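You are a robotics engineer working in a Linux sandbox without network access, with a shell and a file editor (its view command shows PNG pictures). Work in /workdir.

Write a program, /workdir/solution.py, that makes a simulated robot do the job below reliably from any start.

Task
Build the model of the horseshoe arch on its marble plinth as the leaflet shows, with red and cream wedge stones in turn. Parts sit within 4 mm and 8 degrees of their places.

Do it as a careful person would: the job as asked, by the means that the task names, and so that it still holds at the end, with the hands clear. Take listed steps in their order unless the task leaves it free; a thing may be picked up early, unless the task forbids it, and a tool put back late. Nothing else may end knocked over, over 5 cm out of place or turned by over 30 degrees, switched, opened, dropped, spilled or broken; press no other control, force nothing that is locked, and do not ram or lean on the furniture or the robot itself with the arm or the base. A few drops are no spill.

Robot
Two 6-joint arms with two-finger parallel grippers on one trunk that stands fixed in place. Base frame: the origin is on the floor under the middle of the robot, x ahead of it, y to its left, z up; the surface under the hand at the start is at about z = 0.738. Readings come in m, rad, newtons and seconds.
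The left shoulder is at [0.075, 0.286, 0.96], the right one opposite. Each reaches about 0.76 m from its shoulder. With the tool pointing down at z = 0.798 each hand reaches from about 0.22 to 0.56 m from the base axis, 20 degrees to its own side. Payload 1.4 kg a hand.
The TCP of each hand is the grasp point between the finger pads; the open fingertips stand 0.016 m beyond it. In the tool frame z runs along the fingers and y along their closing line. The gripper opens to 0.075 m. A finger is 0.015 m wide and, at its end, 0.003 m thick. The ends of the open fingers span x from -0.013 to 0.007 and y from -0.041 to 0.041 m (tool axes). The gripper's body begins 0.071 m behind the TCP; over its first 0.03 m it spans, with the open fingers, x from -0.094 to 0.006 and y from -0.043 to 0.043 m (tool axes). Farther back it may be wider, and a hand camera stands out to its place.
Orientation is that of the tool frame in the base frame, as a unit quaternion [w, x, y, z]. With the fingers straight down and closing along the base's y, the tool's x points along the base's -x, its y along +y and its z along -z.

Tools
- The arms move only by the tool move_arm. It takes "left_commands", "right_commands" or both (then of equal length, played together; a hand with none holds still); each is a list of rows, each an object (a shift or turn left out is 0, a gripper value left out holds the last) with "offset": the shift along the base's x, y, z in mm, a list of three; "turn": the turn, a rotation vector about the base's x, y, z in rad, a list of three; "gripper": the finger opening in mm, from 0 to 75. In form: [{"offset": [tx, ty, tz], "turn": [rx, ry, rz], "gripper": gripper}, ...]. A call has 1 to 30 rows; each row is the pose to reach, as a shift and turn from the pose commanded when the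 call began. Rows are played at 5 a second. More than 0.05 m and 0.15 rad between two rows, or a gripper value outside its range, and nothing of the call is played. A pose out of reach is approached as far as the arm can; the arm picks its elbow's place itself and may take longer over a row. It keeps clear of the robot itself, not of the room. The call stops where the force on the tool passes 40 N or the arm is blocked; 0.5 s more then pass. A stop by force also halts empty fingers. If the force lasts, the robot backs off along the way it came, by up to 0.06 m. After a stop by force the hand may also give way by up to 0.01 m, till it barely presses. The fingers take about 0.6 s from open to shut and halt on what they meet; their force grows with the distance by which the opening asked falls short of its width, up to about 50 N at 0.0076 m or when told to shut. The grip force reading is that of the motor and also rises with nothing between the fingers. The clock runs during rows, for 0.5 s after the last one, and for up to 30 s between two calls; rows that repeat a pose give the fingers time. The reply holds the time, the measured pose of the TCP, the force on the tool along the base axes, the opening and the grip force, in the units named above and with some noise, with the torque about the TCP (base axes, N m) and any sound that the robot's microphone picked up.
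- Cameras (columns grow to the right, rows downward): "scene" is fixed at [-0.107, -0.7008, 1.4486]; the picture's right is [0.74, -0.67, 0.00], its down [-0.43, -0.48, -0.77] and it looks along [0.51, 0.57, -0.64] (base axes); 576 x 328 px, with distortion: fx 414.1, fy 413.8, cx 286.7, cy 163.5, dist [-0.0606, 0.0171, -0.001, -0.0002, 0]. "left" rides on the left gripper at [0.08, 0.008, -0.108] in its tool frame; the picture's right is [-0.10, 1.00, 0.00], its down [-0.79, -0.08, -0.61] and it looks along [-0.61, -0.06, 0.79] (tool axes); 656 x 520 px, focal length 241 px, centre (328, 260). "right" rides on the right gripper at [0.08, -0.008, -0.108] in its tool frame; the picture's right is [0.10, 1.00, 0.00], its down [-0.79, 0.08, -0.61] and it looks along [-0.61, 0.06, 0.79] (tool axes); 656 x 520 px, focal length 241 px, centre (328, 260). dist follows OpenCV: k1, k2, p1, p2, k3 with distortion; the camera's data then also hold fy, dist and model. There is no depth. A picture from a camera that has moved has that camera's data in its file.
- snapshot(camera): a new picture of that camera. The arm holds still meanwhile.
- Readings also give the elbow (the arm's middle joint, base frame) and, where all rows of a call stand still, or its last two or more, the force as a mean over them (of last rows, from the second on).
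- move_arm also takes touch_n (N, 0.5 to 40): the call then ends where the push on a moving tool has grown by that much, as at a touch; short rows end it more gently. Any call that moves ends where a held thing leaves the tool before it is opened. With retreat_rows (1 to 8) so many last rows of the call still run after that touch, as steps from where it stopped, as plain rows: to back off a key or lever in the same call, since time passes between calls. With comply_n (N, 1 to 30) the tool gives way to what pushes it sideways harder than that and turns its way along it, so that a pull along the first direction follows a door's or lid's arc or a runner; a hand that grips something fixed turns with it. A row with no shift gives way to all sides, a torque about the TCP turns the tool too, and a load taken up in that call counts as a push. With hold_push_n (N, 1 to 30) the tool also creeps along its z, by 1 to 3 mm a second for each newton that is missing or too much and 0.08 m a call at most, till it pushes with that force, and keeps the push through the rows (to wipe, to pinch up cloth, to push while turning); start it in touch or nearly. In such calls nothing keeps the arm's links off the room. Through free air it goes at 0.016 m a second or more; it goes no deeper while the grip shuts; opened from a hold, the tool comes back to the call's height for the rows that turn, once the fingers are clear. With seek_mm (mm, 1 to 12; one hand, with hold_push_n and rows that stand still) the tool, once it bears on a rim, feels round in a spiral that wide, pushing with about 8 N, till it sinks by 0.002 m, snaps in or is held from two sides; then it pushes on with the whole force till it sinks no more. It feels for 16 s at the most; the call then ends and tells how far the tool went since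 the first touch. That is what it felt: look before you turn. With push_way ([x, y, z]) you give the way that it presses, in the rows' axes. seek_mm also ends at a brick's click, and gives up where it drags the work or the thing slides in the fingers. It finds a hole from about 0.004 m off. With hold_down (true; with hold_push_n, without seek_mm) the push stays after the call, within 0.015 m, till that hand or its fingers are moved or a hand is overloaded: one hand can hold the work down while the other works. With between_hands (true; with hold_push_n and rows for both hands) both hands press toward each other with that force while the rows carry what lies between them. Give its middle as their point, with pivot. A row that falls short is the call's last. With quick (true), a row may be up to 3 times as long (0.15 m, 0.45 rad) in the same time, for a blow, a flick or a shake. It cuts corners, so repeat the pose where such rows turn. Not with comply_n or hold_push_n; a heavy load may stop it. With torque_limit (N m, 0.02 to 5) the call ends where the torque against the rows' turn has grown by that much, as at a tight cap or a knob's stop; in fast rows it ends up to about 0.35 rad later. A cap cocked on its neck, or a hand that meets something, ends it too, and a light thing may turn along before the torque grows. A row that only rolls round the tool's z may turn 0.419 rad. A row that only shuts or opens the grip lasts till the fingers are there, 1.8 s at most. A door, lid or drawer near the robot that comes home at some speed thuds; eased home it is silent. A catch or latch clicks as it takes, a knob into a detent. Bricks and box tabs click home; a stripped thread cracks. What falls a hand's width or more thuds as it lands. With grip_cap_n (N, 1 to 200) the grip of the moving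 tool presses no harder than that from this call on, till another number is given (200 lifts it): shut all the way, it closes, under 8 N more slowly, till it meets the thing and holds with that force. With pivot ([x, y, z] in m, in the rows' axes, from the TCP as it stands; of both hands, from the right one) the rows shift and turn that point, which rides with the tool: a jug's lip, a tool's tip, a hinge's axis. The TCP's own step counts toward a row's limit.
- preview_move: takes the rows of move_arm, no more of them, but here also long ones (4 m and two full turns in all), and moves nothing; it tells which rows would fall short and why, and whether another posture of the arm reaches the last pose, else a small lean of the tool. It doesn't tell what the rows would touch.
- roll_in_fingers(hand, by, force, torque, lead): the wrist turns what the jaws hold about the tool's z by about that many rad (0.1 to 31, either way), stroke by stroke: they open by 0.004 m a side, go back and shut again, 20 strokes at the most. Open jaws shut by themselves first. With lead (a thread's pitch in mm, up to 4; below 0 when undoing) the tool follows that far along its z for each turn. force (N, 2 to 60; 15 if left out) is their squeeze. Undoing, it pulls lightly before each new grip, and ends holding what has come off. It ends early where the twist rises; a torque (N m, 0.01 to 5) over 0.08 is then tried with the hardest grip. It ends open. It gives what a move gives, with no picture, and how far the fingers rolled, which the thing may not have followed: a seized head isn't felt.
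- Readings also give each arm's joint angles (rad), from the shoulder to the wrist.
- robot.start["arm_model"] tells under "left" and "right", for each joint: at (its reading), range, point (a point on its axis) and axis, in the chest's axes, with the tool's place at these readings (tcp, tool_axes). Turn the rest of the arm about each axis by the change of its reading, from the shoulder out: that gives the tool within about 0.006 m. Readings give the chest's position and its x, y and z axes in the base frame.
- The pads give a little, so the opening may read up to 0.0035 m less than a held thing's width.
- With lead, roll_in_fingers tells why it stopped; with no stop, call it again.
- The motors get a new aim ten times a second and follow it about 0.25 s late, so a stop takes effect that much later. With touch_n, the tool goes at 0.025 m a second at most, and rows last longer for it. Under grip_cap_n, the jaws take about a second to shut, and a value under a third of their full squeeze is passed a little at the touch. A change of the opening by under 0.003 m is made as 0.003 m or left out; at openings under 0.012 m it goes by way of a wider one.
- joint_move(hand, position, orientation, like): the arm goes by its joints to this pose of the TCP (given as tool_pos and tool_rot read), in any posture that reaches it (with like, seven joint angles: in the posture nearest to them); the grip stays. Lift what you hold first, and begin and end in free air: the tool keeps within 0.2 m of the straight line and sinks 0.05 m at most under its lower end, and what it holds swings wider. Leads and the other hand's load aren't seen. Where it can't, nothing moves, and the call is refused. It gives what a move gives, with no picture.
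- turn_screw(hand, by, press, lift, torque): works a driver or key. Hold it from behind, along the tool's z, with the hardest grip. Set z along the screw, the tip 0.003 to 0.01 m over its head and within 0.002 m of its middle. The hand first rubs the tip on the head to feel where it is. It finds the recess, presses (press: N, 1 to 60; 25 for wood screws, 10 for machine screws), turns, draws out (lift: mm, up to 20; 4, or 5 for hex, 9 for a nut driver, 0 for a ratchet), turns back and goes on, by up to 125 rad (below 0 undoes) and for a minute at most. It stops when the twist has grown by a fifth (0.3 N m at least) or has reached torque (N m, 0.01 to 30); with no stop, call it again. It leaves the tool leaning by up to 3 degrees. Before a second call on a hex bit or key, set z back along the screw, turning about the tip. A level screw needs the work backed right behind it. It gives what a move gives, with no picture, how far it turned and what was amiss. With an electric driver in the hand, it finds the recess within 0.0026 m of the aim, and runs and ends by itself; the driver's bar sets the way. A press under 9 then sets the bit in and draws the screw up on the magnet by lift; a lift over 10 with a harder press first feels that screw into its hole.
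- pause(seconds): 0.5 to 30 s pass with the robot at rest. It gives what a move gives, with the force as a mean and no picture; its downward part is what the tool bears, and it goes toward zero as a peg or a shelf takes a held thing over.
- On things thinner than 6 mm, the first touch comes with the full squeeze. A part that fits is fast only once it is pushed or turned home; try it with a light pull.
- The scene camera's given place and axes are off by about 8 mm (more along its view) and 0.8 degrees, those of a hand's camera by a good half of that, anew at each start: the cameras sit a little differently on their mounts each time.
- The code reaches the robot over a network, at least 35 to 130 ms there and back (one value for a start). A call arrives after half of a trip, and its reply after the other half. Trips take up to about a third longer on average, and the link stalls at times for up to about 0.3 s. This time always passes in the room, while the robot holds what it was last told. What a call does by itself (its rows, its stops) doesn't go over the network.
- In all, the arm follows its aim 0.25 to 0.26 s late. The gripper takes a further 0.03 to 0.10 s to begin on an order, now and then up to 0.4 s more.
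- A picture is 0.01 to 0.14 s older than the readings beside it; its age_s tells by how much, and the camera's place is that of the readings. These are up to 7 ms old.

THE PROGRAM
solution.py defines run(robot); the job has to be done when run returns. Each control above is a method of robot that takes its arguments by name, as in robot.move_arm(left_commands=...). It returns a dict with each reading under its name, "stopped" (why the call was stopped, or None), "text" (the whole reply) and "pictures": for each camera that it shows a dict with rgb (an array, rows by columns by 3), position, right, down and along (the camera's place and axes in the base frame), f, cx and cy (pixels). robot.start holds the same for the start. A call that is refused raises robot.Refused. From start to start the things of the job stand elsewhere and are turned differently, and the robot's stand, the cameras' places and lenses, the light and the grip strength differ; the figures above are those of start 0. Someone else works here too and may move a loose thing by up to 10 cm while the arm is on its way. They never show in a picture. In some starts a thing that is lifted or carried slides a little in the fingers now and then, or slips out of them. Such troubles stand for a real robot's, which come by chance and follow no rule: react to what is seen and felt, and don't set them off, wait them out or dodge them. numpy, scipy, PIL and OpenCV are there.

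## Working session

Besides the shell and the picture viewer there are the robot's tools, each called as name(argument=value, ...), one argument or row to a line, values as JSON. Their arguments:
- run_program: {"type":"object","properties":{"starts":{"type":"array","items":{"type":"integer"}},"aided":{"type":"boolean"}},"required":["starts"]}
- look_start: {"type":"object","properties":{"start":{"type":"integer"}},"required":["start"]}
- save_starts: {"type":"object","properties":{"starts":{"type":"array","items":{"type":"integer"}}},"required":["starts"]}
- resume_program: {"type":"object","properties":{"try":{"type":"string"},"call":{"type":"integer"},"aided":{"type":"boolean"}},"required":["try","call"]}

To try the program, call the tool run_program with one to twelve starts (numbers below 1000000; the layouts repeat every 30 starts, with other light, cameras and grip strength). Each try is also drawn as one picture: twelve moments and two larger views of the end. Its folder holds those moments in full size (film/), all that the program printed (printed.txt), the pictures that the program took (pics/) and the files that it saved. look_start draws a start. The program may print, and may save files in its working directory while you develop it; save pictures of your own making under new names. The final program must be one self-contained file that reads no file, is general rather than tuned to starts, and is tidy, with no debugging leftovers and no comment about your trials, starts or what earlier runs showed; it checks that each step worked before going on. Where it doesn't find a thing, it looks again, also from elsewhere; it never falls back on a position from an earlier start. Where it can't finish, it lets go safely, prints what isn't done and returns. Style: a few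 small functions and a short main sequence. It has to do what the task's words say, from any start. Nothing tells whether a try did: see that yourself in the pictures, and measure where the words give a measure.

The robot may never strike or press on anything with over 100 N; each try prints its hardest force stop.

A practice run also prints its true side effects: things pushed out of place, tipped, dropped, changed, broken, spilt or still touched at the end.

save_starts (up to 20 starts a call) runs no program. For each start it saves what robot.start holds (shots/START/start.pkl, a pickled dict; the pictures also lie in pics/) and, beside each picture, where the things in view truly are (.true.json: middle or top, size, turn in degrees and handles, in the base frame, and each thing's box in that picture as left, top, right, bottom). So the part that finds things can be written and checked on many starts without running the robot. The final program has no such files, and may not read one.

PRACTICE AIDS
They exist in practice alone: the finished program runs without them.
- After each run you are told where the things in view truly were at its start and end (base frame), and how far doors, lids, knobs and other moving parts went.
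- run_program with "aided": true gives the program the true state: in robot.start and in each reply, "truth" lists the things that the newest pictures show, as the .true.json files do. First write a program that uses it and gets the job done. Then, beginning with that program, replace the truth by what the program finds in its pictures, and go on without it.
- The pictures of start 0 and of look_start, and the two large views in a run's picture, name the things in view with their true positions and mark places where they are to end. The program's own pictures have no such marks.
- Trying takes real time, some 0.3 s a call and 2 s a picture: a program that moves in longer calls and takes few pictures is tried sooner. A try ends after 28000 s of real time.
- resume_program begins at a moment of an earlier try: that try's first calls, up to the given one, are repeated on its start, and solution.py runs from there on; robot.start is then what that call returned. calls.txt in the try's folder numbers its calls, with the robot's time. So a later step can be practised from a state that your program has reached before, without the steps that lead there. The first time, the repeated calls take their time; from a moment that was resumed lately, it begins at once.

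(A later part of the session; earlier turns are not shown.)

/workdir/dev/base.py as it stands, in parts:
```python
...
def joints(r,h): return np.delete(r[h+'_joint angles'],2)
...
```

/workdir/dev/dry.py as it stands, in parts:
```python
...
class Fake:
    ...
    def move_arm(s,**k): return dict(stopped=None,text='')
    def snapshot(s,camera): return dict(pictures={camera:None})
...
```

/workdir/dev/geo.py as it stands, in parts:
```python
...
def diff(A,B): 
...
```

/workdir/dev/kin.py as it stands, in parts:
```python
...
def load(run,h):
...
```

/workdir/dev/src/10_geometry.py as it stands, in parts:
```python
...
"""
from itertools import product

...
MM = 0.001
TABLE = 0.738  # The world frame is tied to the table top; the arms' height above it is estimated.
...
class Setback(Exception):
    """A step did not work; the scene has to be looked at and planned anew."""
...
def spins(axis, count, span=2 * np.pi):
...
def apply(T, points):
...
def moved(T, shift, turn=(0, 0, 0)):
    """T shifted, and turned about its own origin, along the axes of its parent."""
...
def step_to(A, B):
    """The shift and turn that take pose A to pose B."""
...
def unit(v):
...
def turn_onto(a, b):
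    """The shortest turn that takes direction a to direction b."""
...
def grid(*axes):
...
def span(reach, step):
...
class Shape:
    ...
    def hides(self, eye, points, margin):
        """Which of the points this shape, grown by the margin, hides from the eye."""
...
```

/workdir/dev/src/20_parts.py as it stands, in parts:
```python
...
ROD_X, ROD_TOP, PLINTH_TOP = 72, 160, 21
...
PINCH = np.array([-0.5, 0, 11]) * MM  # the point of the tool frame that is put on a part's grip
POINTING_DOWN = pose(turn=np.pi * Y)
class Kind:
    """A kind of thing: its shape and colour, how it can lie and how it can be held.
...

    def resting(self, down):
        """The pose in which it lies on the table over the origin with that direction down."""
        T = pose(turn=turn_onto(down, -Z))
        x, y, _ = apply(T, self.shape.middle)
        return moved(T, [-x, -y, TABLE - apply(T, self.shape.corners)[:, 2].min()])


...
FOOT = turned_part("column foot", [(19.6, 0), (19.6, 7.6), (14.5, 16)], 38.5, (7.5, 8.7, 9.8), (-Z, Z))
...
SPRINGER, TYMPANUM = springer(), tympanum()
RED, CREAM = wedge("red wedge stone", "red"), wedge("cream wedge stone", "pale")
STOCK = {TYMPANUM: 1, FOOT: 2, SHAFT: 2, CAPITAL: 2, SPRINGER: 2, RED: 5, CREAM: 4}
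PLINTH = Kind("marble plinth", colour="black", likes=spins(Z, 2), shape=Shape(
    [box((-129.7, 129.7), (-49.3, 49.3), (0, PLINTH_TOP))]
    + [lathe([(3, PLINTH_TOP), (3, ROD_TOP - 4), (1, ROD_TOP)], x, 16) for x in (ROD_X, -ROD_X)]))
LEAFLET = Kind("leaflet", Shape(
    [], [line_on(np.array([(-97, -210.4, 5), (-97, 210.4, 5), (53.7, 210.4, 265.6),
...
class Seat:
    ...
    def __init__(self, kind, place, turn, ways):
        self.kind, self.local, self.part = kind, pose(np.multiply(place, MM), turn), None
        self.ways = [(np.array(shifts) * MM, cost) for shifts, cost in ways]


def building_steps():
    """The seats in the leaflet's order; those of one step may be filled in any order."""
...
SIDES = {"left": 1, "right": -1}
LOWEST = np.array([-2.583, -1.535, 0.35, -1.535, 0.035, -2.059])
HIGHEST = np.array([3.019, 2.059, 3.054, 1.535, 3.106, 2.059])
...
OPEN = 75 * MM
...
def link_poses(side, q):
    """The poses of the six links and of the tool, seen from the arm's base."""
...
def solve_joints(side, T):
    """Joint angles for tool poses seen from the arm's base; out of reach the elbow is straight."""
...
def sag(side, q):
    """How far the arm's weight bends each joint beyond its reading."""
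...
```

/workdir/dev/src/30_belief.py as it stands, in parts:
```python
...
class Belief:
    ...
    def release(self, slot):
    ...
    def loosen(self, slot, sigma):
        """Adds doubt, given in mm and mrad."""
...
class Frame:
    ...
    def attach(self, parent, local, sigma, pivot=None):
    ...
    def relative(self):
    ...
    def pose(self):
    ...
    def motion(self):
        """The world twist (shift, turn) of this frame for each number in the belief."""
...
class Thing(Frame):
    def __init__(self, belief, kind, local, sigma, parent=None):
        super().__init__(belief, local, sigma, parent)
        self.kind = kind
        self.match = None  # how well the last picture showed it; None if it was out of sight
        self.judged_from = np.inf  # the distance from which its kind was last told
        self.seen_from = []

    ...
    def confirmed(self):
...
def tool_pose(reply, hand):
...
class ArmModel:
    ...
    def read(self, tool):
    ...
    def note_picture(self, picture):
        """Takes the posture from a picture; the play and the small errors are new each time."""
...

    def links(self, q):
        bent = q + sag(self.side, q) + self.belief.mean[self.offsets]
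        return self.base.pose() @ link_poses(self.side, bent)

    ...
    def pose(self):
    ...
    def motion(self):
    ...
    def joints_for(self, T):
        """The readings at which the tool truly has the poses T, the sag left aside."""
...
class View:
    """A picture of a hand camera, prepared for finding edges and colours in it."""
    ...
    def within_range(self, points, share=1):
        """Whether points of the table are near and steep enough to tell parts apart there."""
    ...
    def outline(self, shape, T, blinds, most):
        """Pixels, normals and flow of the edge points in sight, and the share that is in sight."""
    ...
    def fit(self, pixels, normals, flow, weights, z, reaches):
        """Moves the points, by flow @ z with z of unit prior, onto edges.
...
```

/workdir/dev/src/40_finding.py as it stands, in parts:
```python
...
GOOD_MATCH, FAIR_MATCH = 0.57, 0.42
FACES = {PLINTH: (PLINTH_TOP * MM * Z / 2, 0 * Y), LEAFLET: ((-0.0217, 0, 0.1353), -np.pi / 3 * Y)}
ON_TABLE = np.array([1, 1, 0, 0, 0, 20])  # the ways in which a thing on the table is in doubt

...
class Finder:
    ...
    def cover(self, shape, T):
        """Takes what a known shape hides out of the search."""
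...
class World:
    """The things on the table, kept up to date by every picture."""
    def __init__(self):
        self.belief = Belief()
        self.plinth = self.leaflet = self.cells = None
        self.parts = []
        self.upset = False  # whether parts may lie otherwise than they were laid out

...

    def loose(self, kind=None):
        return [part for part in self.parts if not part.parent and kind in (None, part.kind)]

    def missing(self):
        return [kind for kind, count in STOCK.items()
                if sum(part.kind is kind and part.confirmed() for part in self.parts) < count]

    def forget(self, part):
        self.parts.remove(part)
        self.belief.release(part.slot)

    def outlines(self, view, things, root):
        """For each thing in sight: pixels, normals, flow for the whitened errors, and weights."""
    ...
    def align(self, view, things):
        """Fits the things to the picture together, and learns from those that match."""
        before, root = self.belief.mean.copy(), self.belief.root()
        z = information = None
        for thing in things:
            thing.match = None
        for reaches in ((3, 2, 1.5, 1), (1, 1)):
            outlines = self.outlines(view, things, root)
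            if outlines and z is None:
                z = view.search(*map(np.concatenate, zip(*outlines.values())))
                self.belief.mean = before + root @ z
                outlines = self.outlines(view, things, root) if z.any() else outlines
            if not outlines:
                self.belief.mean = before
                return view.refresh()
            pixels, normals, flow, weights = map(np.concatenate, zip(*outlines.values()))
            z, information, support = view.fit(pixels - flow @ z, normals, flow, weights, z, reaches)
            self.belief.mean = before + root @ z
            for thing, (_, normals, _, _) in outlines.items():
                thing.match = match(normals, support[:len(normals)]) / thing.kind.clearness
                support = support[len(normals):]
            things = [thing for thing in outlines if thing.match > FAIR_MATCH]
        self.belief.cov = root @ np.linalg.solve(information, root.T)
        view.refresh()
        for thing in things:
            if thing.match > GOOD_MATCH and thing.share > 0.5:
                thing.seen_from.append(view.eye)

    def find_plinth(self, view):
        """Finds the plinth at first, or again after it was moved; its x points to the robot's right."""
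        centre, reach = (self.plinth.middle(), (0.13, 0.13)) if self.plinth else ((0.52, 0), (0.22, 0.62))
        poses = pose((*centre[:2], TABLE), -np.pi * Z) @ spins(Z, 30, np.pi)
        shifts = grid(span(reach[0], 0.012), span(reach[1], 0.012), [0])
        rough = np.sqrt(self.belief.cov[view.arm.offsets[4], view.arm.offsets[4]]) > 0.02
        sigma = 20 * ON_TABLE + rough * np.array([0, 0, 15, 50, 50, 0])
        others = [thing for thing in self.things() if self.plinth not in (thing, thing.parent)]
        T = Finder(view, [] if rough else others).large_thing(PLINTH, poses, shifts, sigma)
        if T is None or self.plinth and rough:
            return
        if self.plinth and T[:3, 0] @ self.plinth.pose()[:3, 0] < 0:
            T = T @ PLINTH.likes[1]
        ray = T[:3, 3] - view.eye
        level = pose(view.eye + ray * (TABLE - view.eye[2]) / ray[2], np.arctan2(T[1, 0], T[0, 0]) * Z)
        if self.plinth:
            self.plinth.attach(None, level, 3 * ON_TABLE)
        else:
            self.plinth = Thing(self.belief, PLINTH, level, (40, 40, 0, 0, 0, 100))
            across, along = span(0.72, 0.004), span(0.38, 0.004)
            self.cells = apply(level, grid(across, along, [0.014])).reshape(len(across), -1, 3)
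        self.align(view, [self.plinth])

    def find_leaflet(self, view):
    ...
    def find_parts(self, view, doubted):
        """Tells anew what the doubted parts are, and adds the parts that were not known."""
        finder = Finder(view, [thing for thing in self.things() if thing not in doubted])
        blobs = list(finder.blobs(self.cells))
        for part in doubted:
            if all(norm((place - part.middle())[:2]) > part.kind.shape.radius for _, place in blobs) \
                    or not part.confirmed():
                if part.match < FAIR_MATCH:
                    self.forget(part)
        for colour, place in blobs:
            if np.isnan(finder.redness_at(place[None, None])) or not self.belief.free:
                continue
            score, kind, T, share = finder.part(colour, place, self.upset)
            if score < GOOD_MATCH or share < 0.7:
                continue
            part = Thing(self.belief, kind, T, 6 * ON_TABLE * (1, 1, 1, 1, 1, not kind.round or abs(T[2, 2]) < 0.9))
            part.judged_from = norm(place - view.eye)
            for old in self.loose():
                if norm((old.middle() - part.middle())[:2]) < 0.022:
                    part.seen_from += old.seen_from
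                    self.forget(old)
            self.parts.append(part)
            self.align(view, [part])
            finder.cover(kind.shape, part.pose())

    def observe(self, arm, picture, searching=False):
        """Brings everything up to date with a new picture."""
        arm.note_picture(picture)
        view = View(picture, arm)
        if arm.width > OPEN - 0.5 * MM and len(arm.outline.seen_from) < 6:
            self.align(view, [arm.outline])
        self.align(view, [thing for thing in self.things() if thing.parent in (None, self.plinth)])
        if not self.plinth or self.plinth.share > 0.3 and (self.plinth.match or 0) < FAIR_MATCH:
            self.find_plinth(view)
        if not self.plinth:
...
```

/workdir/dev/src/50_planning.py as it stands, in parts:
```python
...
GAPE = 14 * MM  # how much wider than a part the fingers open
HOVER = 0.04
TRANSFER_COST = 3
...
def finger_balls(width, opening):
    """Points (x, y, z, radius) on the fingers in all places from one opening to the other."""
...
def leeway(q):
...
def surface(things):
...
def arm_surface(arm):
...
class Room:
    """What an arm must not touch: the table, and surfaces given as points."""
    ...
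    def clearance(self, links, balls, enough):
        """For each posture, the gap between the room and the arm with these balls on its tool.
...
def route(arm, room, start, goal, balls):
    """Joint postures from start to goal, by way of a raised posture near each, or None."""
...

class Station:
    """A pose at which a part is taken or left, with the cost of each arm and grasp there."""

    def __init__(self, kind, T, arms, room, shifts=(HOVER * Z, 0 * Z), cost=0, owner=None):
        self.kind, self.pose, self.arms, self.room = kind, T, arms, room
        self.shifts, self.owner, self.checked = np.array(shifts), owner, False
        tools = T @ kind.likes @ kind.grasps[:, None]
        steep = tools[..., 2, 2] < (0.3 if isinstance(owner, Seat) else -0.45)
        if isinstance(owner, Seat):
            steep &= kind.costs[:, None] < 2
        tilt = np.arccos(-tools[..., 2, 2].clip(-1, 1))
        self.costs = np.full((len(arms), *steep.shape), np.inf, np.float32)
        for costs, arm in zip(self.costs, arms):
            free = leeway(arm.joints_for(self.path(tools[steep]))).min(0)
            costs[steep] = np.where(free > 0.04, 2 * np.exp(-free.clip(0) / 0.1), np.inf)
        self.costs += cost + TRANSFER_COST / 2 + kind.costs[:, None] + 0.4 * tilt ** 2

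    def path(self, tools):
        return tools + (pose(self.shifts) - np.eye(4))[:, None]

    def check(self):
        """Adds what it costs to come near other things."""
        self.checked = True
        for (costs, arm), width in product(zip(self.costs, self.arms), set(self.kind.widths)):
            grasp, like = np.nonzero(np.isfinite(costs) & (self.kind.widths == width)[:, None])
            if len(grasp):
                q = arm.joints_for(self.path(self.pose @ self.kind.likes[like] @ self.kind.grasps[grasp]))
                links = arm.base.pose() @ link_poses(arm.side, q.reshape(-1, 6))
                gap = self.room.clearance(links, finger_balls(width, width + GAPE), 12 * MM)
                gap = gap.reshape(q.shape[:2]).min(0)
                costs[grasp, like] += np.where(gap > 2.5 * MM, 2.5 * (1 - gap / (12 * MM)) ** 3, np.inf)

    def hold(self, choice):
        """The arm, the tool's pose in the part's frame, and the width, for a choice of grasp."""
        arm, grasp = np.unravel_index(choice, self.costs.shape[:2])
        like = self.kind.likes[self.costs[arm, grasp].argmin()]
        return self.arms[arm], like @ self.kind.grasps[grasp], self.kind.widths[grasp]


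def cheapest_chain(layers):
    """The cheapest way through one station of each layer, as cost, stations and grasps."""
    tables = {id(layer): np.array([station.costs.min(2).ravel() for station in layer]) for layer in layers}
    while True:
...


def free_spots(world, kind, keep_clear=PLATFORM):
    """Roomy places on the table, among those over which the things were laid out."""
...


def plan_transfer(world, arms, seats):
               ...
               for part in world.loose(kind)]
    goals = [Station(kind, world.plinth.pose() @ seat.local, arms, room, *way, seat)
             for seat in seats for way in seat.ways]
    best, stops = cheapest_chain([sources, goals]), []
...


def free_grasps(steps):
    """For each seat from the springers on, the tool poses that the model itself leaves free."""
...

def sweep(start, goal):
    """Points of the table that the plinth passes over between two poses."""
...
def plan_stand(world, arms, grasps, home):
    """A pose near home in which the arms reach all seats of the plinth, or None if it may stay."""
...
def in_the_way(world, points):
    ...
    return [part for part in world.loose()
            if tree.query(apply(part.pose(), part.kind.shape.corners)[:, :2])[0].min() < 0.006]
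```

```bash
cd /workdir/dev && export OMP_NUM_THREADS=1; python - <<'E'
p='src/20_parts.py'; s=open(p).read()
s=s.replace('''    def resting(self''','''    def held_by(self, grasp, width):
        """This kind with one more grasp: the one by which a hand holds it now."""
        closing = np.abs(self.grasps[self.costs < 2, :3, 1] @ grasp[:3, 1]).max()
        kind = copy(self)
        kind.grasps, kind.widths = np.r_[self.grasps, [grasp]], np.r_[self.widths, width]
        kind.costs = np.r_[self.costs, 1.5 if self.round or closing > 0.985 else 3]
        return kind

    def resting(self''')
s=s.replace('''LEAFLET = Kind''','''ROD = Kind("rod", PLINTH.shape, likes=spins(Z, 24),
           grips=[((0, 0, z), Y, 16, z / 40) for z in (35, 45, 55, 65, 75, 88)])
LEAFLET = Kind''')
open(p,'w').write(s)
p='src/10_geometry.py'; s=open(p).read()
s=s.replace('from itertools','from copy import copy\nfrom itertools')
open(p,'w').write(s)

p='src/50_planning.py'; s=open(p).read()
a=s.index('class Station'); b=s.index('def cheapest_chain')
s=s[:a]+'''class Station:
    """A pose at which a part is taken or left, with the cost of each arm and grasp there.

    The shifts lead in from free air.  The owner is the part that is taken, or the seat.  A wide
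    station is turned against its part, which the fingers turn square as they shut from wide open.
    """

    def __init__(self, kind, T, arms, room, shifts=(HOVER * Z, 0 * Z), cost=0, owner=None, wide=False):
        self.kind, self.pose, self.arms, self.room = kind, T, arms, room
        self.shifts, self.owner, self.wide, self.checked = np.array(shifts), owner, wide, False
        tools = T @ kind.likes @ kind.grasps[:, None]
        usable = tools[..., 2, 2] < -0.2
        if isinstance(owner, Seat):
            usable = (tools[..., 2, 2] < 0.3) & (kind.costs[:, None] < 2)
        self.costs = np.full((len(arms), *usable.shape), np.inf, np.float32)
        for costs, arm in zip(self.costs, arms):
            free = leeway(arm.joints_for(self.path(tools[usable]))).min(0)
            costs[usable] = np.where(free > 0.04, 2 * np.exp(-free.clip(0) / 0.1), np.inf)
        tilt = np.arccos(-tools[..., 2, 2].clip(-1, 1))
        self.costs += cost + TRANSFER_COST / 2 + kind.costs[:, None] + 0.4 * tilt ** 2

    def path(self, tools):
        return tools + (pose(self.shifts) - np.eye(4))[:, None]

    def check(self):
        """Adds what it costs to come near other things."""
        for (costs, arm), width in product(zip(self.costs, self.arms), set(self.kind.widths)):
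            grasp, like = np.nonzero(np.isfinite(costs) & (self.kind.widths == width)[:, None])
            if len(grasp) and not self.checked:
                q = arm.joints_for(self.path(self.pose @ self.kind.likes[like] @ self.kind.grasps[grasp]))
                links = arm.base.pose() @ link_poses(arm.side, q.reshape(-1, 6))
                balls = finger_balls(OPEN, OPEN) if self.wide else finger_balls(width, width + GAPE)
                gap = self.room.clearance(links, balls, 12 * MM).reshape(q.shape[:2]).min(0)
                costs[grasp, like] += np.where(gap > 2.5 * MM, 2.5 * (1 - gap / (12 * MM)) ** 3, np.inf)
        self.checked = True
        return self

    def hold(self, choice):
        """The arm, the tool's pose in the part's frame, and the width, for a choice of grasp."""
        arm, grasp = np.unravel_index(choice, self.costs.shape[:2])
        like = self.kind.likes[self.costs[arm, grasp].argmin()]
        return self.arms[arm], like @ self.kind.grasps[grasp], self.kind.widths[grasp]


'''+s[b:]
s=s.replace('''    tables = {id(layer)''','''    if not all(layers):
        return np.inf, [], []
    tables = {id(layer)''')
a=s.index('def free_spots'); b=s.index('def free_grasps')
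s=s[:a]+'''def free_spots(world, kind, points):
    """Roomy places on the table, among those over which the things were laid out."""
    cells = world.cells[::3, ::3].reshape(-1, 3)
    x, y, _ = apply(inv(world.plinth.pose()), cells).T
    cells = cells[y < np.abs(x) - 0.2, :2]
    sides = ConvexHull(world.ground).equations
    inside = -(cells @ sides[:, :2].T + sides[:, 2]).max(1)
    taken = np.concatenate([points, *world.reserved])[::3, :2]
    room = np.minimum(cKDTree(taken).query(cells)[0], np.where(inside > 0, inside + 0.05, 0))
    spots = []
    while len(spots) < 20 and room.max() > np.abs(kind.shape.corners[:, :2]).max() + 0.016:
        spots.append(np.r_[cells[room.argmax()], 0])
        room[norm(cells - spots[-1][:2], axis=1) < 0.06] = 0
    return spots


def stops_for(world, arms, kind):
    """Stations at which a part can be set down on the table; wedges also on their thin end."""
    points = surface(world.standing())
    room = Room(points)
    return [Station(kind, pose(spot) @ heading @ rest, arms, room, (HOVER * Z, 0.5 * MM * Z), i)
            for spot in free_spots(world, kind, points)
            for i, rest in enumerate(kind.rests[:2 if "wedge" in kind.name else 1])
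            for heading in spins(Z, 1 if kind.round else 12)]


def sources_for(arms, part, others):
    """Stations at which a part can be taken from the table among these surfaces."""
    T, middle = part.pose(), part.middle()
    stations = [Station(part.kind, T, arms, Room(others), owner=part)]
    if not part.kind.round and stations[0].check().costs.min() > 4.5:
        room = Room(others, surface([part]))
        stations += [Station(part.kind, pose(middle, turn * Z) @ pose(-middle) @ T, arms, room,
                             cost=1 + 6 * abs(turn), owner=part, wide=True) for turn in span(0.6, 0.15) if turn]
    return stations


def source_in_hand(arms, part):
    """The station of a part that a hand holds already."""
    kind = part.kind.held_by(inv(part.relative()), part.parent.width)
    station = Station(kind, part.pose(), arms, None, owner=part)
    station.costs[:], station.checked = np.inf, True
    station.costs[arms.index(part.parent), -1] = 0
    return station


def plan_transfer(world, arms, parts, seats):
    """The stations and grasps by which one of the parts gets to a seat, or with no seats aside."""
    sources = []
    for part in parts:
        others = surface(thing for thing in world.standing() if thing is not part)
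        if part.parent in arms:
            sources.append(source_in_hand(arms, part))
        elif part.parent:
            sources += [Station(part.kind, part.pose(), arms, Room(others), shifts - shifts[-1], owner=part)
                        for shifts, _ in part.seat.ways[:1]]
        else:
            sources += sources_for(arms, part, others)
    kind, room = sources[0].kind, Room(surface(t for t in world.standing() if not t.parent or t not in parts))
    goals = [Station(kind, world.plinth.pose() @ seat.local, arms, room, *way, seat)
             for seat in seats for way in seat.ways]
    best, stops = cheapest_chain([sources, goals]), []
    for count in (1, 2, 3):
        if best[0] > (count + 1.5) * TRANSFER_COST:
            stops = stops or stops_for(world, arms, kind)
            layers = [sources] + [stops] * count + [goals] * bool(seats)
            best = min(best, cheapest_chain(layers), key=lambda plan: plan[0])
    return best[1:]


def cost_to_take(arms, part, others):
    return min(station.check().costs.min() for station in sources_for(arms, part, others))


def blockers(world, arms, part):
    """Loose parts that have to go before this one can be taken."""
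    staying = [thing for thing in world.standing() if thing not in world.loose()]
    going = []
    if np.isfinite(cost_to_take(arms, part, surface(staying))):
        for other in sorted(world.loose(), key=lambda other: -norm(other.middle() - part.middle()))[:-1]:
            far = norm(other.middle() - part.middle()) > 0.3
            free = far or np.isfinite(cost_to_take(arms, part, surface(staying + [other])))
            (staying if free else going).append(other)
    return going


'''+s[b:]
s=s.replace("[0].min() < 0.006]","[0].min() < 0.012]")
s+='''def viewpoint(world, arms, point, used):
    """An arm and a tool pose that show the point well, and not from where it was looked at."""
    room, best = Room(surface(world.standing())), (np.inf, None, None)
    for arm in arms:
        to_point = point - arm.socket[:3, 3]
        turn, radius, z = grid(span(0.75, 0.15), np.arange(0.14, 0.56, 0.04), (1, 1.05, 1.1, 1.15)).T
        outward = pose(turn=np.outer(turn, Z))[:, :3, :3] @ unit(to_point * (1, 1, 0))
        eyes = arm.socket[:3, 3] * (1, 1, 0) + outward * radius[:, None] + np.outer(z, Z)
        rays = unit(point - eyes)
        right = unit(np.cross(Z + outward * 0.7, rays))
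        cameras = pose(eyes)
        cameras[:, :3, :3] = np.stack([right, np.cross(rays, right), rays], 2)
        tools = cameras @ pose(turn=-0.36 * X) @ inv(arm.mount)
        q = arm.joints_for(tools)
        costs = 3 * np.abs(norm(point - eyes, axis=1) - 0.36) + rays[:, 2] + 0.08 * norm(q - arm.q, axis=1)
        for eye in used:
            costs += np.exp(-(norm(eyes - eye, axis=1) / 0.13) ** 2)
        safe = (tools[:, 2, 3] > 0.94) if world.leaflet else (tools[:, 2, 3] > 1.03) & (radius < 0.31)
        for i in np.flatnonzero(safe & (leeway(q) > 0.1)):
            if costs[i] < best[0] and not world.hidden(point, eyes[i]) and room.clearance(
                    arm.links(q[i])[None], finger_balls(OPEN, OPEN), 0.05) >= 0.05:
                best = (costs[i], arm, tools[i])
    return best[1:]


'''
open(p,'w').write(s)

p='src/40_finding.py'; s=open(p).read()
s=s.replace('''        self.parts = []
''','''        self.parts, self.expected = [], dict(STOCK)
        self.ground, self.reserved = [], []  # where the table is known to be, and is to be kept free
        self.lost_at = []
''')
s=s.replace('''    def loose(self''','''    def standing(self):
        return [thing for thing in self.things() if thing.parent in (None, self.plinth)]

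    def loose(self''').replace("for kind, count in STOCK.items()\n","for kind, count in self.expected.items()\n")
s=s.replace('''        self.parts.remove(part)
        self.belief.release(part.slot)
''','''        if part.confirmed():
            self.lost_at.append(part.middle())
        self.parts.remove(part)
        self.belief.release(part.slot)

    def hidden(self, point, eye):
        return any(thing.kind.shape.hides(apply(back, eye), apply(back, [point]), 0)[0]
                   for thing in self.standing() if norm(thing.middle() - point) > 0.07
                   for back in [inv(thing.pose())])
''')
s=s.replace('''            things = [thing for thing in outlines if thing.match > FAIR_MATCH]
''','''            things = [thing for thing in outlines if thing.match > FAIR_MATCH]
            if view.arm.rough() and np.average([thing.match for thing in outlines],
                                               weights=[len(o[0]) for o in outlines.values()]) < 0.52:
                things = []
''')
s=s.replace('''    def find_plinth(self''','''    def realign(self, view, thing, sigma):
        """Fits a thing where it is believed to be or, if that is clearly better, shifted by some sigma."""
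        before, fits = (self.belief.mean, self.belief.cov), []
        for share, handicap in ((0, 0), (0.3, 0.05), (1, 0.08)):
            self.belief.mean, self.belief.cov = (array.copy() for array in before)
            self.belief.loosen(thing.slot, share * np.array(sigma))
            self.align(view, [thing])
            fits.append((max(thing.match or 0, FAIR_MATCH) - handicap, thing.match, self.belief.mean, self.belief.cov))
        _, thing.match, self.belief.mean, self.belief.cov = max(fits, key=lambda fit: fit[0])

    def find_plinth(self''')
s=s.replace("rough = np.sqrt(self.belief.cov[view.arm.offsets[4], view.arm.offsets[4]]) > 0.02","rough = view.arm.rough()")
s=s.replace('''            part = Thing(self.belief, kind, T, 6 * ON_TABLE * (1, 1, 1, 1, 1, not kind.round or abs(T[2, 2]) < 0.9))
            part.judged_from = norm(place - view.eye)
            for old in self.loose():
                if norm((old.middle() - part.middle())[:2]) < 0.022:
                    part.seen_from += old.seen_from
                    self.forget(old)
            self.parts.append(part)
            self.align(view, [part])
            finder.cover(kind.shape, part.pose())
''','''            part = self.enter(kind, T)
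            part.judged_from = norm(place - view.eye)
            self.align(view, [part])
            finder.cover(kind.shape, part.pose())

    def enter(self, kind, T):
        """Notes a part that was found, in place of whatever else was thought to be there."""
        there = [old for old in self.loose() if norm((old.middle() - apply(T, kind.shape.middle))[:2]) < 0.022]
        for old in there:
            if old.kind is kind and kind.offset(old.pose(), T)[1] < 0.15:
                old.attach(None, moved(old.pose(), (T - old.pose())[:3, 3]), 3 * ON_TABLE)
                return old
        part = Thing(self.belief, kind, T, 6 * ON_TABLE)
        for old in there:
            part.seen_from += old.seen_from
            self.forget(old)
        self.parts.append(part)
        return part
''')
a=s.index('    def observe')
s=s[:a]+'''    def observe(self, arm, picture):
        """Brings everything that stands on the table up to date with a new picture."""
        arm.note_picture(picture)
        view = View(picture, arm)
        if arm.width > OPEN - 0.5 * MM and len(arm.outline.seen_from) < 6:
            self.align(view, [arm.outline])
        for thing in self.standing():
            self.belief.loosen(thing.slot, (0.05, 0.05, 0, 0, 0, 0.4) if not thing.parent else 0.05 * ANY_WAY)
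        self.align(view, self.standing())
        if not self.plinth or self.plinth.share > 0.25 and (self.plinth.match or 0) < 0.5:
            self.find_plinth(view)
        if not self.plinth or arm.rough():
            return view
        if not self.leaflet or self.leaflet.share > 0.5 and (self.leaflet.match or 0) < FAIR_MATCH:
            self.find_leaflet(view)
        doubted = [part for part in self.loose()
                   if part.match is not None and part.share > 0.8 and view.within_range(part.middle(), 0.85)
                   and (part.match < FAIR_MATCH or 0.16 < norm(part.middle() - view.eye) < 0.65 * part.judged_from)]
        if doubted or self.missing():
            self.find_parts(view, doubted)
        return view


'''
s=s.replace('ON_TABLE = np.array([1, 1, 0, 0, 0, 20])  # the ways in which a thing on the table is in doubt','ON_TABLE, ANY_WAY = np.array([(1, 1, 0, 0, 0, 20), (1, 1, 1, 20, 20, 20)])  # doubts, in mm and mrad')
open(p,'w').write(s)

p='src/30_belief.py'; s=open(p).read()
s=s.replace('''    def links(self''','''    def rough(self):
        """Whether no picture has told the arm's errors yet."""
        J = self.camera.motion()[3:5]
        return np.trace(J @ self.belief.cov @ J.T) > 0.02 ** 2

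    def links(self''')
s=s.replace('''        self.match = None  # how well the last picture showed it; None if it was out of sight
''','''        self.seat = None
        self.match, self.share = None, 0  # how well and how much of it the last picture showed
''')
open(p,'w').write(s)
p='src/20_parts.py'; s=open(p).read()
s=s.replace('''    def held_by(self''','''    def offset(self, A, B):
        """The distance and the angle between two poses of it, as far as they can be told apart."""
        angle = (norm(turn_onto(A[:3, 2], B[:3, 2])) if self.round
                 else norm(step_to(A @ self.likes, B)[1], axis=1).min())
        return norm(apply(A, self.shape.middle) - apply(B, self.shape.middle)), angle

    def held_by(self''')
open(p,'w').write(s)
E
cat > src/60_acting.py <<'E'
# ---------------------------------------------------------------- moving an arm

GRIP_FORCE = 25
DITHER = np.array([10, 11, -15, 13, 10, 10]) * 1e-3  # joint swings that just overcome the friction
SLIDE = (5, 0.5, 5, 40, 200, 40)  # how a part may shift between the pads


class Arm(ArmModel):
    """Moves an arm to true poses."""

    def __init__(self, robot, belief, hand):
        super().__init__(belief, hand, robot.start)
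        self.robot, self.command, self.goal = robot, tool_pose(robot.start, hand), self.pose()
        self.trim = np.zeros((2, 3))  # the shift and turn that make up for what the arm falls short
        self.load, self.parked = None, False
        self.rest = self.socket @ pose(turn=self.side * Z) @ pose((0.25, 0, 0.07), -0.2 * Y) @ POINTING_DOWN

    def play(self, poses, opening=None, **options):
        """Commands poses as they are read; a stop raises a Setback."""
        for first in range(0, len(poses), 30):
            some = poses[first:first + 30]
            grip = {} if opening is None else {"gripper": float(min(opening / MM, 75))}
            rows = [{"offset": (shift / MM).tolist(), "turn": turn.tolist(), **grip}
                    for shift, turn in zip(*step_to(self.command, some))]
            try:
                reply = self.robot.move_arm(**{self.hand + "_commands": rows}, **options)
            except self.robot.Refused as refusal:
                raise Setback(f"a move was refused: {refusal}") from refusal
            reached = tool_pose(reply, self.hand)
            self.read(reached)
            self.width, self.command, self.parked = reply[self.hand + "_width"], some[-1], False
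            if reply["stopped"] or norm(step_to(reached, self.command)[0]) > 0.025:
                self.command, self.goal = reached, self.pose()
                raise Setback(reply["stopped"] or "the arm fell short")

    def posture(self, T):
        q = self.joints_for(moved(T, *self.trim))
        return q - sag(self.side, q.reshape(-1, 6).mean(0))

    def follow(self, postures, goal, opening=None):
        self.goal = goal
        limited = postures.clip(LOWEST + (0, 0, -0.05, 0, 0, 0), HIGHEST)
        self.play(self.socket @ link_poses(self.side, limited)[:, -1], opening)

    def glide(self, T, step=0.008, dither=0.0, settle=0.0):
        """Moves straight to T.  Dither on the way and fading dither at the end unstick the joints."""
        shift, turn = step_to(self.goal, T)
        count = int(max(norm(shift) / step, norm(turn) / 0.06)) + 1
        fading = np.linspace(settle, 0, int(14 * settle) + 1)
        share = np.r_[np.arange(1, count + 1) / count, np.ones(len(fading))][:, None]
        swing = np.r_[np.full(count, dither), fading] * (-1) ** np.arange(len(share))
        self.follow(self.posture(moved(self.goal, share * shift, share * turn)) + np.outer(swing, DITHER), T)

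    def travel(self, T, room):
        """Moves to T round whatever is in the way."""
        balls = finger_balls(self.width, self.width)[::3]
        if self.load:
            points = self.load.kind.shape.skin
            points = apply(self.load.relative(), points[::len(points) // 60])
            balls = np.r_[balls, np.c_[points, np.zeros(len(points))]]
        way = route(self, room, solve_joints(self.side, inv(self.socket) @ self.command), self.posture(T), balls)
        if way is None:
            raise Setback("there is no free way for the arm")
        fine = np.concatenate([np.linspace(a, b, 100) for a, b in zip(way, way[1:])])
        tools = link_poses(self.side, fine)[:, -1]
        shifts, turns = (norm(step, axis=1) for step in step_to(tools[:-1], tools[1:]))
        rows = np.r_[0, np.max([shifts / 0.036, turns / 0.12, np.abs(np.diff(fine, axis=0)).max(1) / 0.16], 0).cumsum()]
        count = int(rows[-1]) + 3
        speed = np.minimum(np.arange(1, count + 1), np.arange(count, 0, -1)).clip(max=3)
        times = np.r_[speed.cumsum() / speed.sum(), 1] * rows[-1]
        self.follow(np.transpose([np.interp(times, rows, joint) for joint in fine.T]), T)

    def open(self, opening):
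        if abs(self.width - min(opening, OPEN)) > 3 * MM:
            self.play(np.array([self.command] * 2), opening)

    def shut(self):
        self.play(np.array([self.command] * 4), 0, grip_cap_n=GRIP_FORCE)

    def learn_trim(self):
        self.trim += 0.6 * np.array(step_to(self.pose(), self.goal))
        self.trim = self.trim.clip([[-0.008], [-0.04]], [[0.008], [0.04]])


# ---------------------------------------------------------------- the job

class Builder:
    def __init__(self, robot):
        self.robot, self.world, self.steps = robot, World(), building_steps()
        self.arms = [Arm(robot, self.world.belief, hand) for hand in SIDES]
        self.seats = [seat for step in self.steps for seat in step]
        self.looks = []
        self.grasps = free_grasps(self.steps)
        self.stand = None  # the plinth's pose when its reach was last checked

    # ------------------------------------------------------------ looking

    def travel(self, arm, T):
        other = self.arms[arm is self.arms[0]]
        if T is not arm.rest:
            self.park(other)
        arm.travel(T, Room(surface(self.world.standing()), arm_surface(other)))

    def park(self, arm):
        if not arm.parked:
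            self.travel(arm, arm.rest)
            arm.parked = True

    def look(self, arm):
        view = self.world.observe(arm, self.robot.snapshot(camera=arm.hand)["pictures"][arm.hand])
        if arm.load:
            self.world.belief.loosen(arm.load.slot, 0.1 * ANY_WAY)
            self.world.realign(view, arm.load, SLIDE)
        return view

    def look_at(self, point, arms=None):
        used = [eye for target, eye in self.looks[-20:] if norm(target - point) < 0.08]
        arm, T = viewpoint(self.world, arms or self.arms, point, used)
        self.looks.append((point, (T @ arm.mount)[:3, 3] if arm else point))
        if arm:
            self.travel(arm, T)
            return self.look(arm)

    def survey(self):
        """Finds the plinth and the leaflet, and learns both arms' errors from them."""
        world = self.world
        for arm in self.arms:
            arm.open(OPEN)
        for y in (0.01, -0.01, -0.35, 0.35, -0.15, 0.15, -0.55, 0.55) * 2:
            if not world.plinth:
                self.look_at(np.array([0.5, y, TABLE]), [self.arms[y < 0]])
        if not world.plinth:
            raise Setback("the plinth was not found")
        for arm in sorted(self.arms, key=lambda arm: arm.parked):
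            for i, (x, y) in enumerate([(0, 0), (0, 0), (0, 0), (0, 0.2), (0.15, 0.2), (-0.15, 0.2)] * 2):
                if i < 3 or arm.rough() or not world.leaflet:
                    self.look_at(apply(world.plinth.pose(), (x, y, 0.07)), [arm])
        if not world.leaflet:
            raise Setback("the leaflet, which the arms have to avoid, was not found")

    def search(self):
        """Looks round until every part is accounted for, or the whole table has been seen twice."""
        world = self.world
        sights = list(world.cells[[290, 70, 290, 70, 180, 180, 340, 20], [55, 55, 130, 130, 45, 125, 90, 90]]) * 2
        tried = []
        while world.missing() and sights:
            unsure = [part for part in world.loose() if not part.confirmed()
                      and part.kind in world.missing() and tried.count(part) < 2]
            if unsure:
                tried.append(min(unsure, key=lambda part: norm(part.middle() - self.looks[-1][0])))
                self.look_at(tried[-1].middle())
            else:
                self.look_at(np.r_[(world.lost_at or sights).pop(-bool(world.lost_at))[:2], TABLE + 0.015])
        for part in world.loose():
            if not part.confirmed():
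                world.forget(part)
        world.lost_at.clear()
        world.expected = {kind: min(count, sum(part.kind is kind for part in world.parts))
                          for kind, count in STOCK.items()}
        world.ground = world.ground or [*apply(world.plinth.pose(), PLINTH.shape.pieces[0])[:, :2],
                                        *(part.middle()[:2] for part in world.parts)]

    def steer(self, arm, target, tolerance, tries=4):
        """Brings the tool to target(), which every picture tells better; gives what is still off."""
        for _ in range(tries):
            if norm(step_to(arm.goal, target())[0][:2]) > 0.03 or leeway(arm.posture(target())) < -0.03:
                raise Setback("the target is not where it was")
            arm.glide(target(), settle=1)
            self.look(arm)
            arm.learn_trim()
            shift, turn = step_to(arm.pose(), target())
            off = np.hypot(norm(shift), 0.04 * norm(turn))
            if off < tolerance:
                break
        return off

    # ------------------------------------------------------------ taking and leaving

    def pick(self, station, choice):
        arm, grasp, width = station.hold(choice)
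        part, planned = station.owner, station.owner.pose()
        square = inv(planned) @ station.pose

        def target(shift=0 * Z):
            if part not in self.world.parts or np.any(np.greater(part.kind.offset(planned, part.pose()), (0.006, 0.12))):
                raise Setback(f"the {part.kind.name} is not where it was")
            T = moved(planned, (part.pose() - planned)[:3, 3]) if part.kind.round and abs(planned[2, 2]) > 0.9 else part.pose()
            return moved(T @ square @ grasp, shift)

        self.travel(arm, target(station.shifts[0]))
        arm.open(OPEN if station.wide else width + GAPE)
        self.steer(arm, lambda: target(station.shifts[0]), 3 * MM)
        if part.share > 0.5 and (part.match or 0) < FAIR_MATCH:
            self.lose(part, f"the {part.kind.name} does not show where it was")
        way_out = [target(shift) for shift in station.shifts[-2::-1]]
        try:
            self.steer(arm, target, (0.9 if part.kind is FOOT else 1.5) * MM, 3)
            arm.shut()
            if not -5 * MM < arm.width - width < (25 if station.wide else 4) * MM:
                arm.open(OPEN if station.wide else width + GAPE)
                self.lose(part, f"the fingers did not close on the {part.kind.name}")
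            error = step_to(inv(grasp), inv(arm.pose()) @ target() @ inv(grasp))
            doubt = (3, 1, 3, 150, 50, 150) if station.wide else (0.5, 0.3, 0.5, 12, 20, 12)
            part.attach(arm, moved(inv(grasp), error[0] * (1, 0, 1), error[1] * Y), doubt, PINCH)
            arm.load, arm.grip, part.seat = part, arm.width, None
        finally:
            for T in way_out:
                arm.glide(T)
        self.check_load(arm)

    def lose(self, part, why):
        self.world.forget(part)
        self.world.upset = True
        raise Setback(why)

    def check_load(self, arm, look=True):
        """Makes sure that the hand still holds its part, and sees how."""
        part = arm.load
        if arm.width < 12 * MM:
            arm.load = None
            self.lose(part, f"the {part.kind.name} slipped out of the fingers")
        if look:
            self.look(arm)

    def target_of(self, seat):
        """A seat's pose in the plinth's frame; the panel follows the springers, the stones the panel."""
        if seat.kind is TYMPANUM:
            right, left = (apply(self.part_in(s).relative(), -0.02 * X)[1] for s in self.steps[3])
            return moved(seat.local, (right + left) / 2 * Y, (right - left) / 0.104 * Z)
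        if seat.kind in (RED, CREAM):
            panel = self.steps[4][0]
            return self.part_in(panel).relative() @ inv(panel.local) @ seat.local
        return seat.local

    def part_in(self, seat):
        return next((part for part in self.world.parts if part.seat is seat), None)

    def place(self, station, choice):
        """Brings the held part to a seat or to a stop on the table, and lets go once it is there."""
        arm, grasp, _ = station.hold(choice)
        part, seat, plinth = arm.load, station.owner, self.world.plinth
        part.local = part.local @ inv(grasp @ part.relative())  # the same pose, as the plan sees it

        def goal():
            return plinth.pose() @ self.target_of(seat) if seat else station.pose

        def target(shift):
            self.check_load(arm, look=False)
            return moved(goal(), shift) @ inv(part.relative())

        self.travel(arm, target(station.shifts[0]))
        self.steer(arm, lambda: target(station.shifts[0]), 2 * MM, 2)
        way_out = [target(shift) for shift in station.shifts[-2::-1]]
        try:
            if seat:
                self.insert(arm, station, goal, target)
            else:
                arm.glide(target(station.shifts[-1]), 0.005, 0.5, 0.5)
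            arm.open(arm.width + GAPE - 2 * MM)
            arm.load, part.seat = None, seat
            if seat:
                part.attach(plinth, self.target_of(seat), seat.doubt, apply(seat.local, part.kind.shape.middle))
            else:
                part.attach(None, station.pose, 1.5 * ON_TABLE)
        finally:
            for T in way_out:
                arm.glide(T)
        self.world.realign(self.look(arm), part, 4 * (ANY_WAY if seat else ON_TABLE))

    def insert(self, arm, station, goal, target):
        """Aims the held part, feels it onto its rod or into its groove, and takes it home."""
        part, (aim, home) = arm.load, station.shifts[1:]
        self.steer(arm, lambda: target(aim), 0.6 * MM, 5)
        way = unit(aim - home)
        for shift in [aim - 0.011 * way] * bool(norm(aim - home) > 0.02) + [home]:
            arm.glide(target(shift), max(1.5 * MM, norm(step_to(arm.goal, target(shift))[0]) / 20), 0.55, 0.55)
            for push in range(3):
                self.look(arm)
                off = part.middle() - apply(goal(), part.kind.shape.middle) - shift
                if off @ way < 2.5 * MM and norm(off) < 3.5 * MM:
                    break
                if push == 2:
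                    raise Setback(f"the {part.kind.name} did not go in")
                arm.glide(target(shift + (off @ way - 3 * MM) * way), settle=1.3)
                arm.glide(target(shift), 1.5 * MM, 0.7, 0.7)

    def carry(self, parts, seats):
        """Does the next pick or place that brings one of the parts to a seat, or else aside."""
        stations, choices = plan_transfer(self.world, self.arms, parts, seats)
        if stations and parts[0].parent in self.arms:
            self.place(stations[1], choices[0])
        elif stations:
            self.pick(stations[0], choices[0])
        return bool(stations)

    def set_aside(self, part, depth=3):
        """Moves a part to a free spot, and before it whatever keeps the hand from it."""
        if part.parent in self.arms or self.carry([part], []):
            return self.carry([part], [])
        return depth and self.make_room(part, depth - 1)

    def make_room(self, part, depth=3):
        others = blockers(self.world, self.arms, part)
        arm = min(self.arms, key=lambda arm: norm(arm.socket[:3, 3] - part.middle()))
        lane = part.middle() + np.outer(np.linspace(0, 0.25, 50), unit(arm.socket[:3, 3] - part.middle()))
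        self.world.reserved += [lane + 0.03 * Y, lane - 0.03 * Y] * bool(others)
        return any(self.set_aside(other, depth) for other in others)

    # ------------------------------------------------------------ getting within reach

    def pull_rod(self, x, shift):
        """Takes the rod at x low down and draws it by the shift, and the plinth with it."""
        world = self.world
        rod = lambda: world.plinth.pose() @ pose(x * X)
        station = Station(ROD, rod(), self.arms, Room(surface(world.standing())), (0.1 * Z, 0 * Z)).check()
        station.costs += Station(ROD, moved(rod(), shift), self.arms, Room(surface(world.loose() + [world.leaflet])),
                                 (0.1 * Z, 0 * Z)).check().costs
        if np.isinf(station.costs.min()):
            return False
        arm, grasp, width = station.hold(station.costs.min(2).argmin())
        self.travel(arm, moved(rod() @ grasp, (ROD_TOP * MM + 0.03 - grasp[2, 3]) * Z))
        above = arm.goal
        arm.open(width + GAPE)
        self.look(arm)
        try:
            self.steer(arm, lambda: rod() @ grasp, 1.5 * MM)
            arm.shut()
            end = moved(arm.goal, shift)
            arm.glide(end, 0.003)
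            arm.glide(moved(end, step_to(arm.pose(), end)[0] * (1, 1, 0)), 0.002)
            arm.glide(moved(end, step_to(end, arm.pose())[0] * (1, 1, 0)), 0.002)
        finally:
            arm.open(width + GAPE)
            arm.glide(moved(arm.goal, (above - arm.goal)[2, 3] * Z))
        other = apply(world.plinth.pose(), -x * X)
        axis = unit(rod()[:3, 3] + shift - other) * np.sign(x)
        world.plinth.attach(None, pose(rod()[:3, 3] + shift - x * axis, np.arctan2(axis[1], axis[0]) * Z), 4 * ON_TABLE)
        self.look(arm)
        return True

    def draw_plinth_near(self):
        """If a seat is out of reach, shifts the plinth, by less than 5 cm and 30 degrees."""
        world = self.world
        goal = plan_stand(world, self.arms, self.grasps, self.home)
        if goal is not None:
            world.reserved = [sweep(world.plinth.pose(), goal)]
            for part in in_the_way(world, world.reserved[0]):
                self.set_aside(part)
            for _ in range(6):
                shifts = {x: apply(goal, x * X) - apply(world.plinth.pose(), x * X) for x in (ROD_X * MM, -ROD_X * MM)}
                x = max(shifts, key=lambda x: norm(shifts[x]))
                if norm(shifts[x]) < 0.007 or not self.pull_rod(x, shifts[x] * min(1, 0.035 / norm(shifts[x]))):
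                    break
        world.reserved = []

    def fetch_shut_in(self):
        """Brings out the parts that the growing model would keep the hands from."""
        world = self.world
        for part in world.loose():
            last = max(i for i, seat in enumerate(self.seats) if seat.kind is part.kind)
            model = [apply(world.plinth.pose() @ seat.local, seat.kind.shape.skin) for seat in self.seats[:last]]
            bare = surface([world.plinth, world.leaflet])
            if part in world.parts and (cost_to_take(self.arms, part, np.concatenate([bare, *model]))
                                        > cost_to_take(self.arms, part, bare) + 2):
                self.set_aside(part)

    def prepare(self):
        """Makes sure that all parts are known and, each time the plinth stands anew, within reach."""
        world = self.world
        if not world.leaflet:
            self.survey()
        self.search()
        if self.stand is None or PLINTH.offset(self.stand, world.plinth.pose())[0] > 0.01:
            self.home = world.plinth.pose()
            self.draw_plinth_near()
            self.stand = world.plinth.pose()
            self.fetch_shut_in()

    # ------------------------------------------------------------ building

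    def sits(self, seat):
        part = self.part_in(seat)
        limit = 0.045 if seat.kind is SPRINGER and not self.part_in(self.steps[4][0]) else 0.11
        return bool(part) and np.all(np.less(seat.kind.offset(part.relative(), seat.local), (3.5 * MM, limit)))

    def advance(self):
        """Does one more move toward the finished model; gives False when none is left to do."""
        held = [arm.load for arm in self.arms if arm.load]
        for part in held:
            self.check_load(part.parent, look=False)
        if not held:
            self.prepare()
        seats = next(filter(None, ([seat for seat in step if not self.sits(seat)] for step in self.steps)), [])
        if not seats:
            return False
        askew = [part for part in map(self.part_in, seats) if part]
        parts = held or askew[:1] or self.world.loose(seats[0].kind)
        seats = [seat for seat in seats if self.part_in(seat) in (None, *parts)]
        if parts and parts[0].kind is seats[0].kind and self.carry(parts, seats):
            return True
        return self.set_aside(held[0]) if held else any(self.make_room(part) for part in parts)


def run(robot):
    builder = Builder(robot)
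    for _ in range(150):
        try:
            if not builder.advance():
                break
        except Setback as setback:
            print("Trying again:", setback)
    for arm in builder.arms:
        builder.park(arm)
    left = [seat.kind.name for seat in builder.seats if not builder.sits(seat)]
    print("Not in place: " + ", ".join(left) if left else "The arch is built.")
E
python - <<'E'
p='/workdir/dev/src/20_parts.py'; s=open(p).read()
s=s.replace('''        self.kind, self.local, self.part = kind, pose(np.multiply(place, MM), turn), None
''','''        self.kind, self.local = kind, pose(np.multiply(place, MM), turn)
        self.doubt = {SPRINGER: (0.3, 0.3, 0.4, 4, 4, 30), TYMPANUM: (0.6, 0.6, 0.5, 6, 6, 12), RED: (1, 0.8, 1, 15, 30, 25),
                      CREAM: (1, 0.8, 1, 15, 30, 25)}.get(kind, (0.3, 0.3, 0.4, 4, 4, 0))
''')
open(p,'w').write(s)
p='/workdir/dev/src/50_planning.py'; s=open(p).read()
s=s.replace('''arms, room, *way, seat)
             for seat in seats for way in seat.ways]''','''arms, room, shifts @ axes, cost, seat)
             for seat in seats for shifts, cost in seat.ways]''').replace("Room(others), shifts - shifts[-1], owner","Room(others), (shifts - shifts[-1]) @ axes, owner").replace("    sources = []\n","    sources, axes = [], world.plinth.pose()[:3, :3].T\n")
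open(p,'w').write(s)
E
ls ../runs/010_start32 ../runs/010_start32/pics | head -20; du -sh ../runs/010_start32; df -h /workdir | tail -1
```

```text
../runs/010_start32:
calls.txt
film
film.png
log.pkl
pics
printed.txt
solution.py

../runs/010_start32/pics:
000_left.json
000_left.png
000_right.json
000_right.png
000_scene.json
000_scene.png
003_left.json
003_left.png
006_left.json
006_left.png
34M	../runs/010_start32
/dev/vda        252G  3.3G   78G   5% /
```

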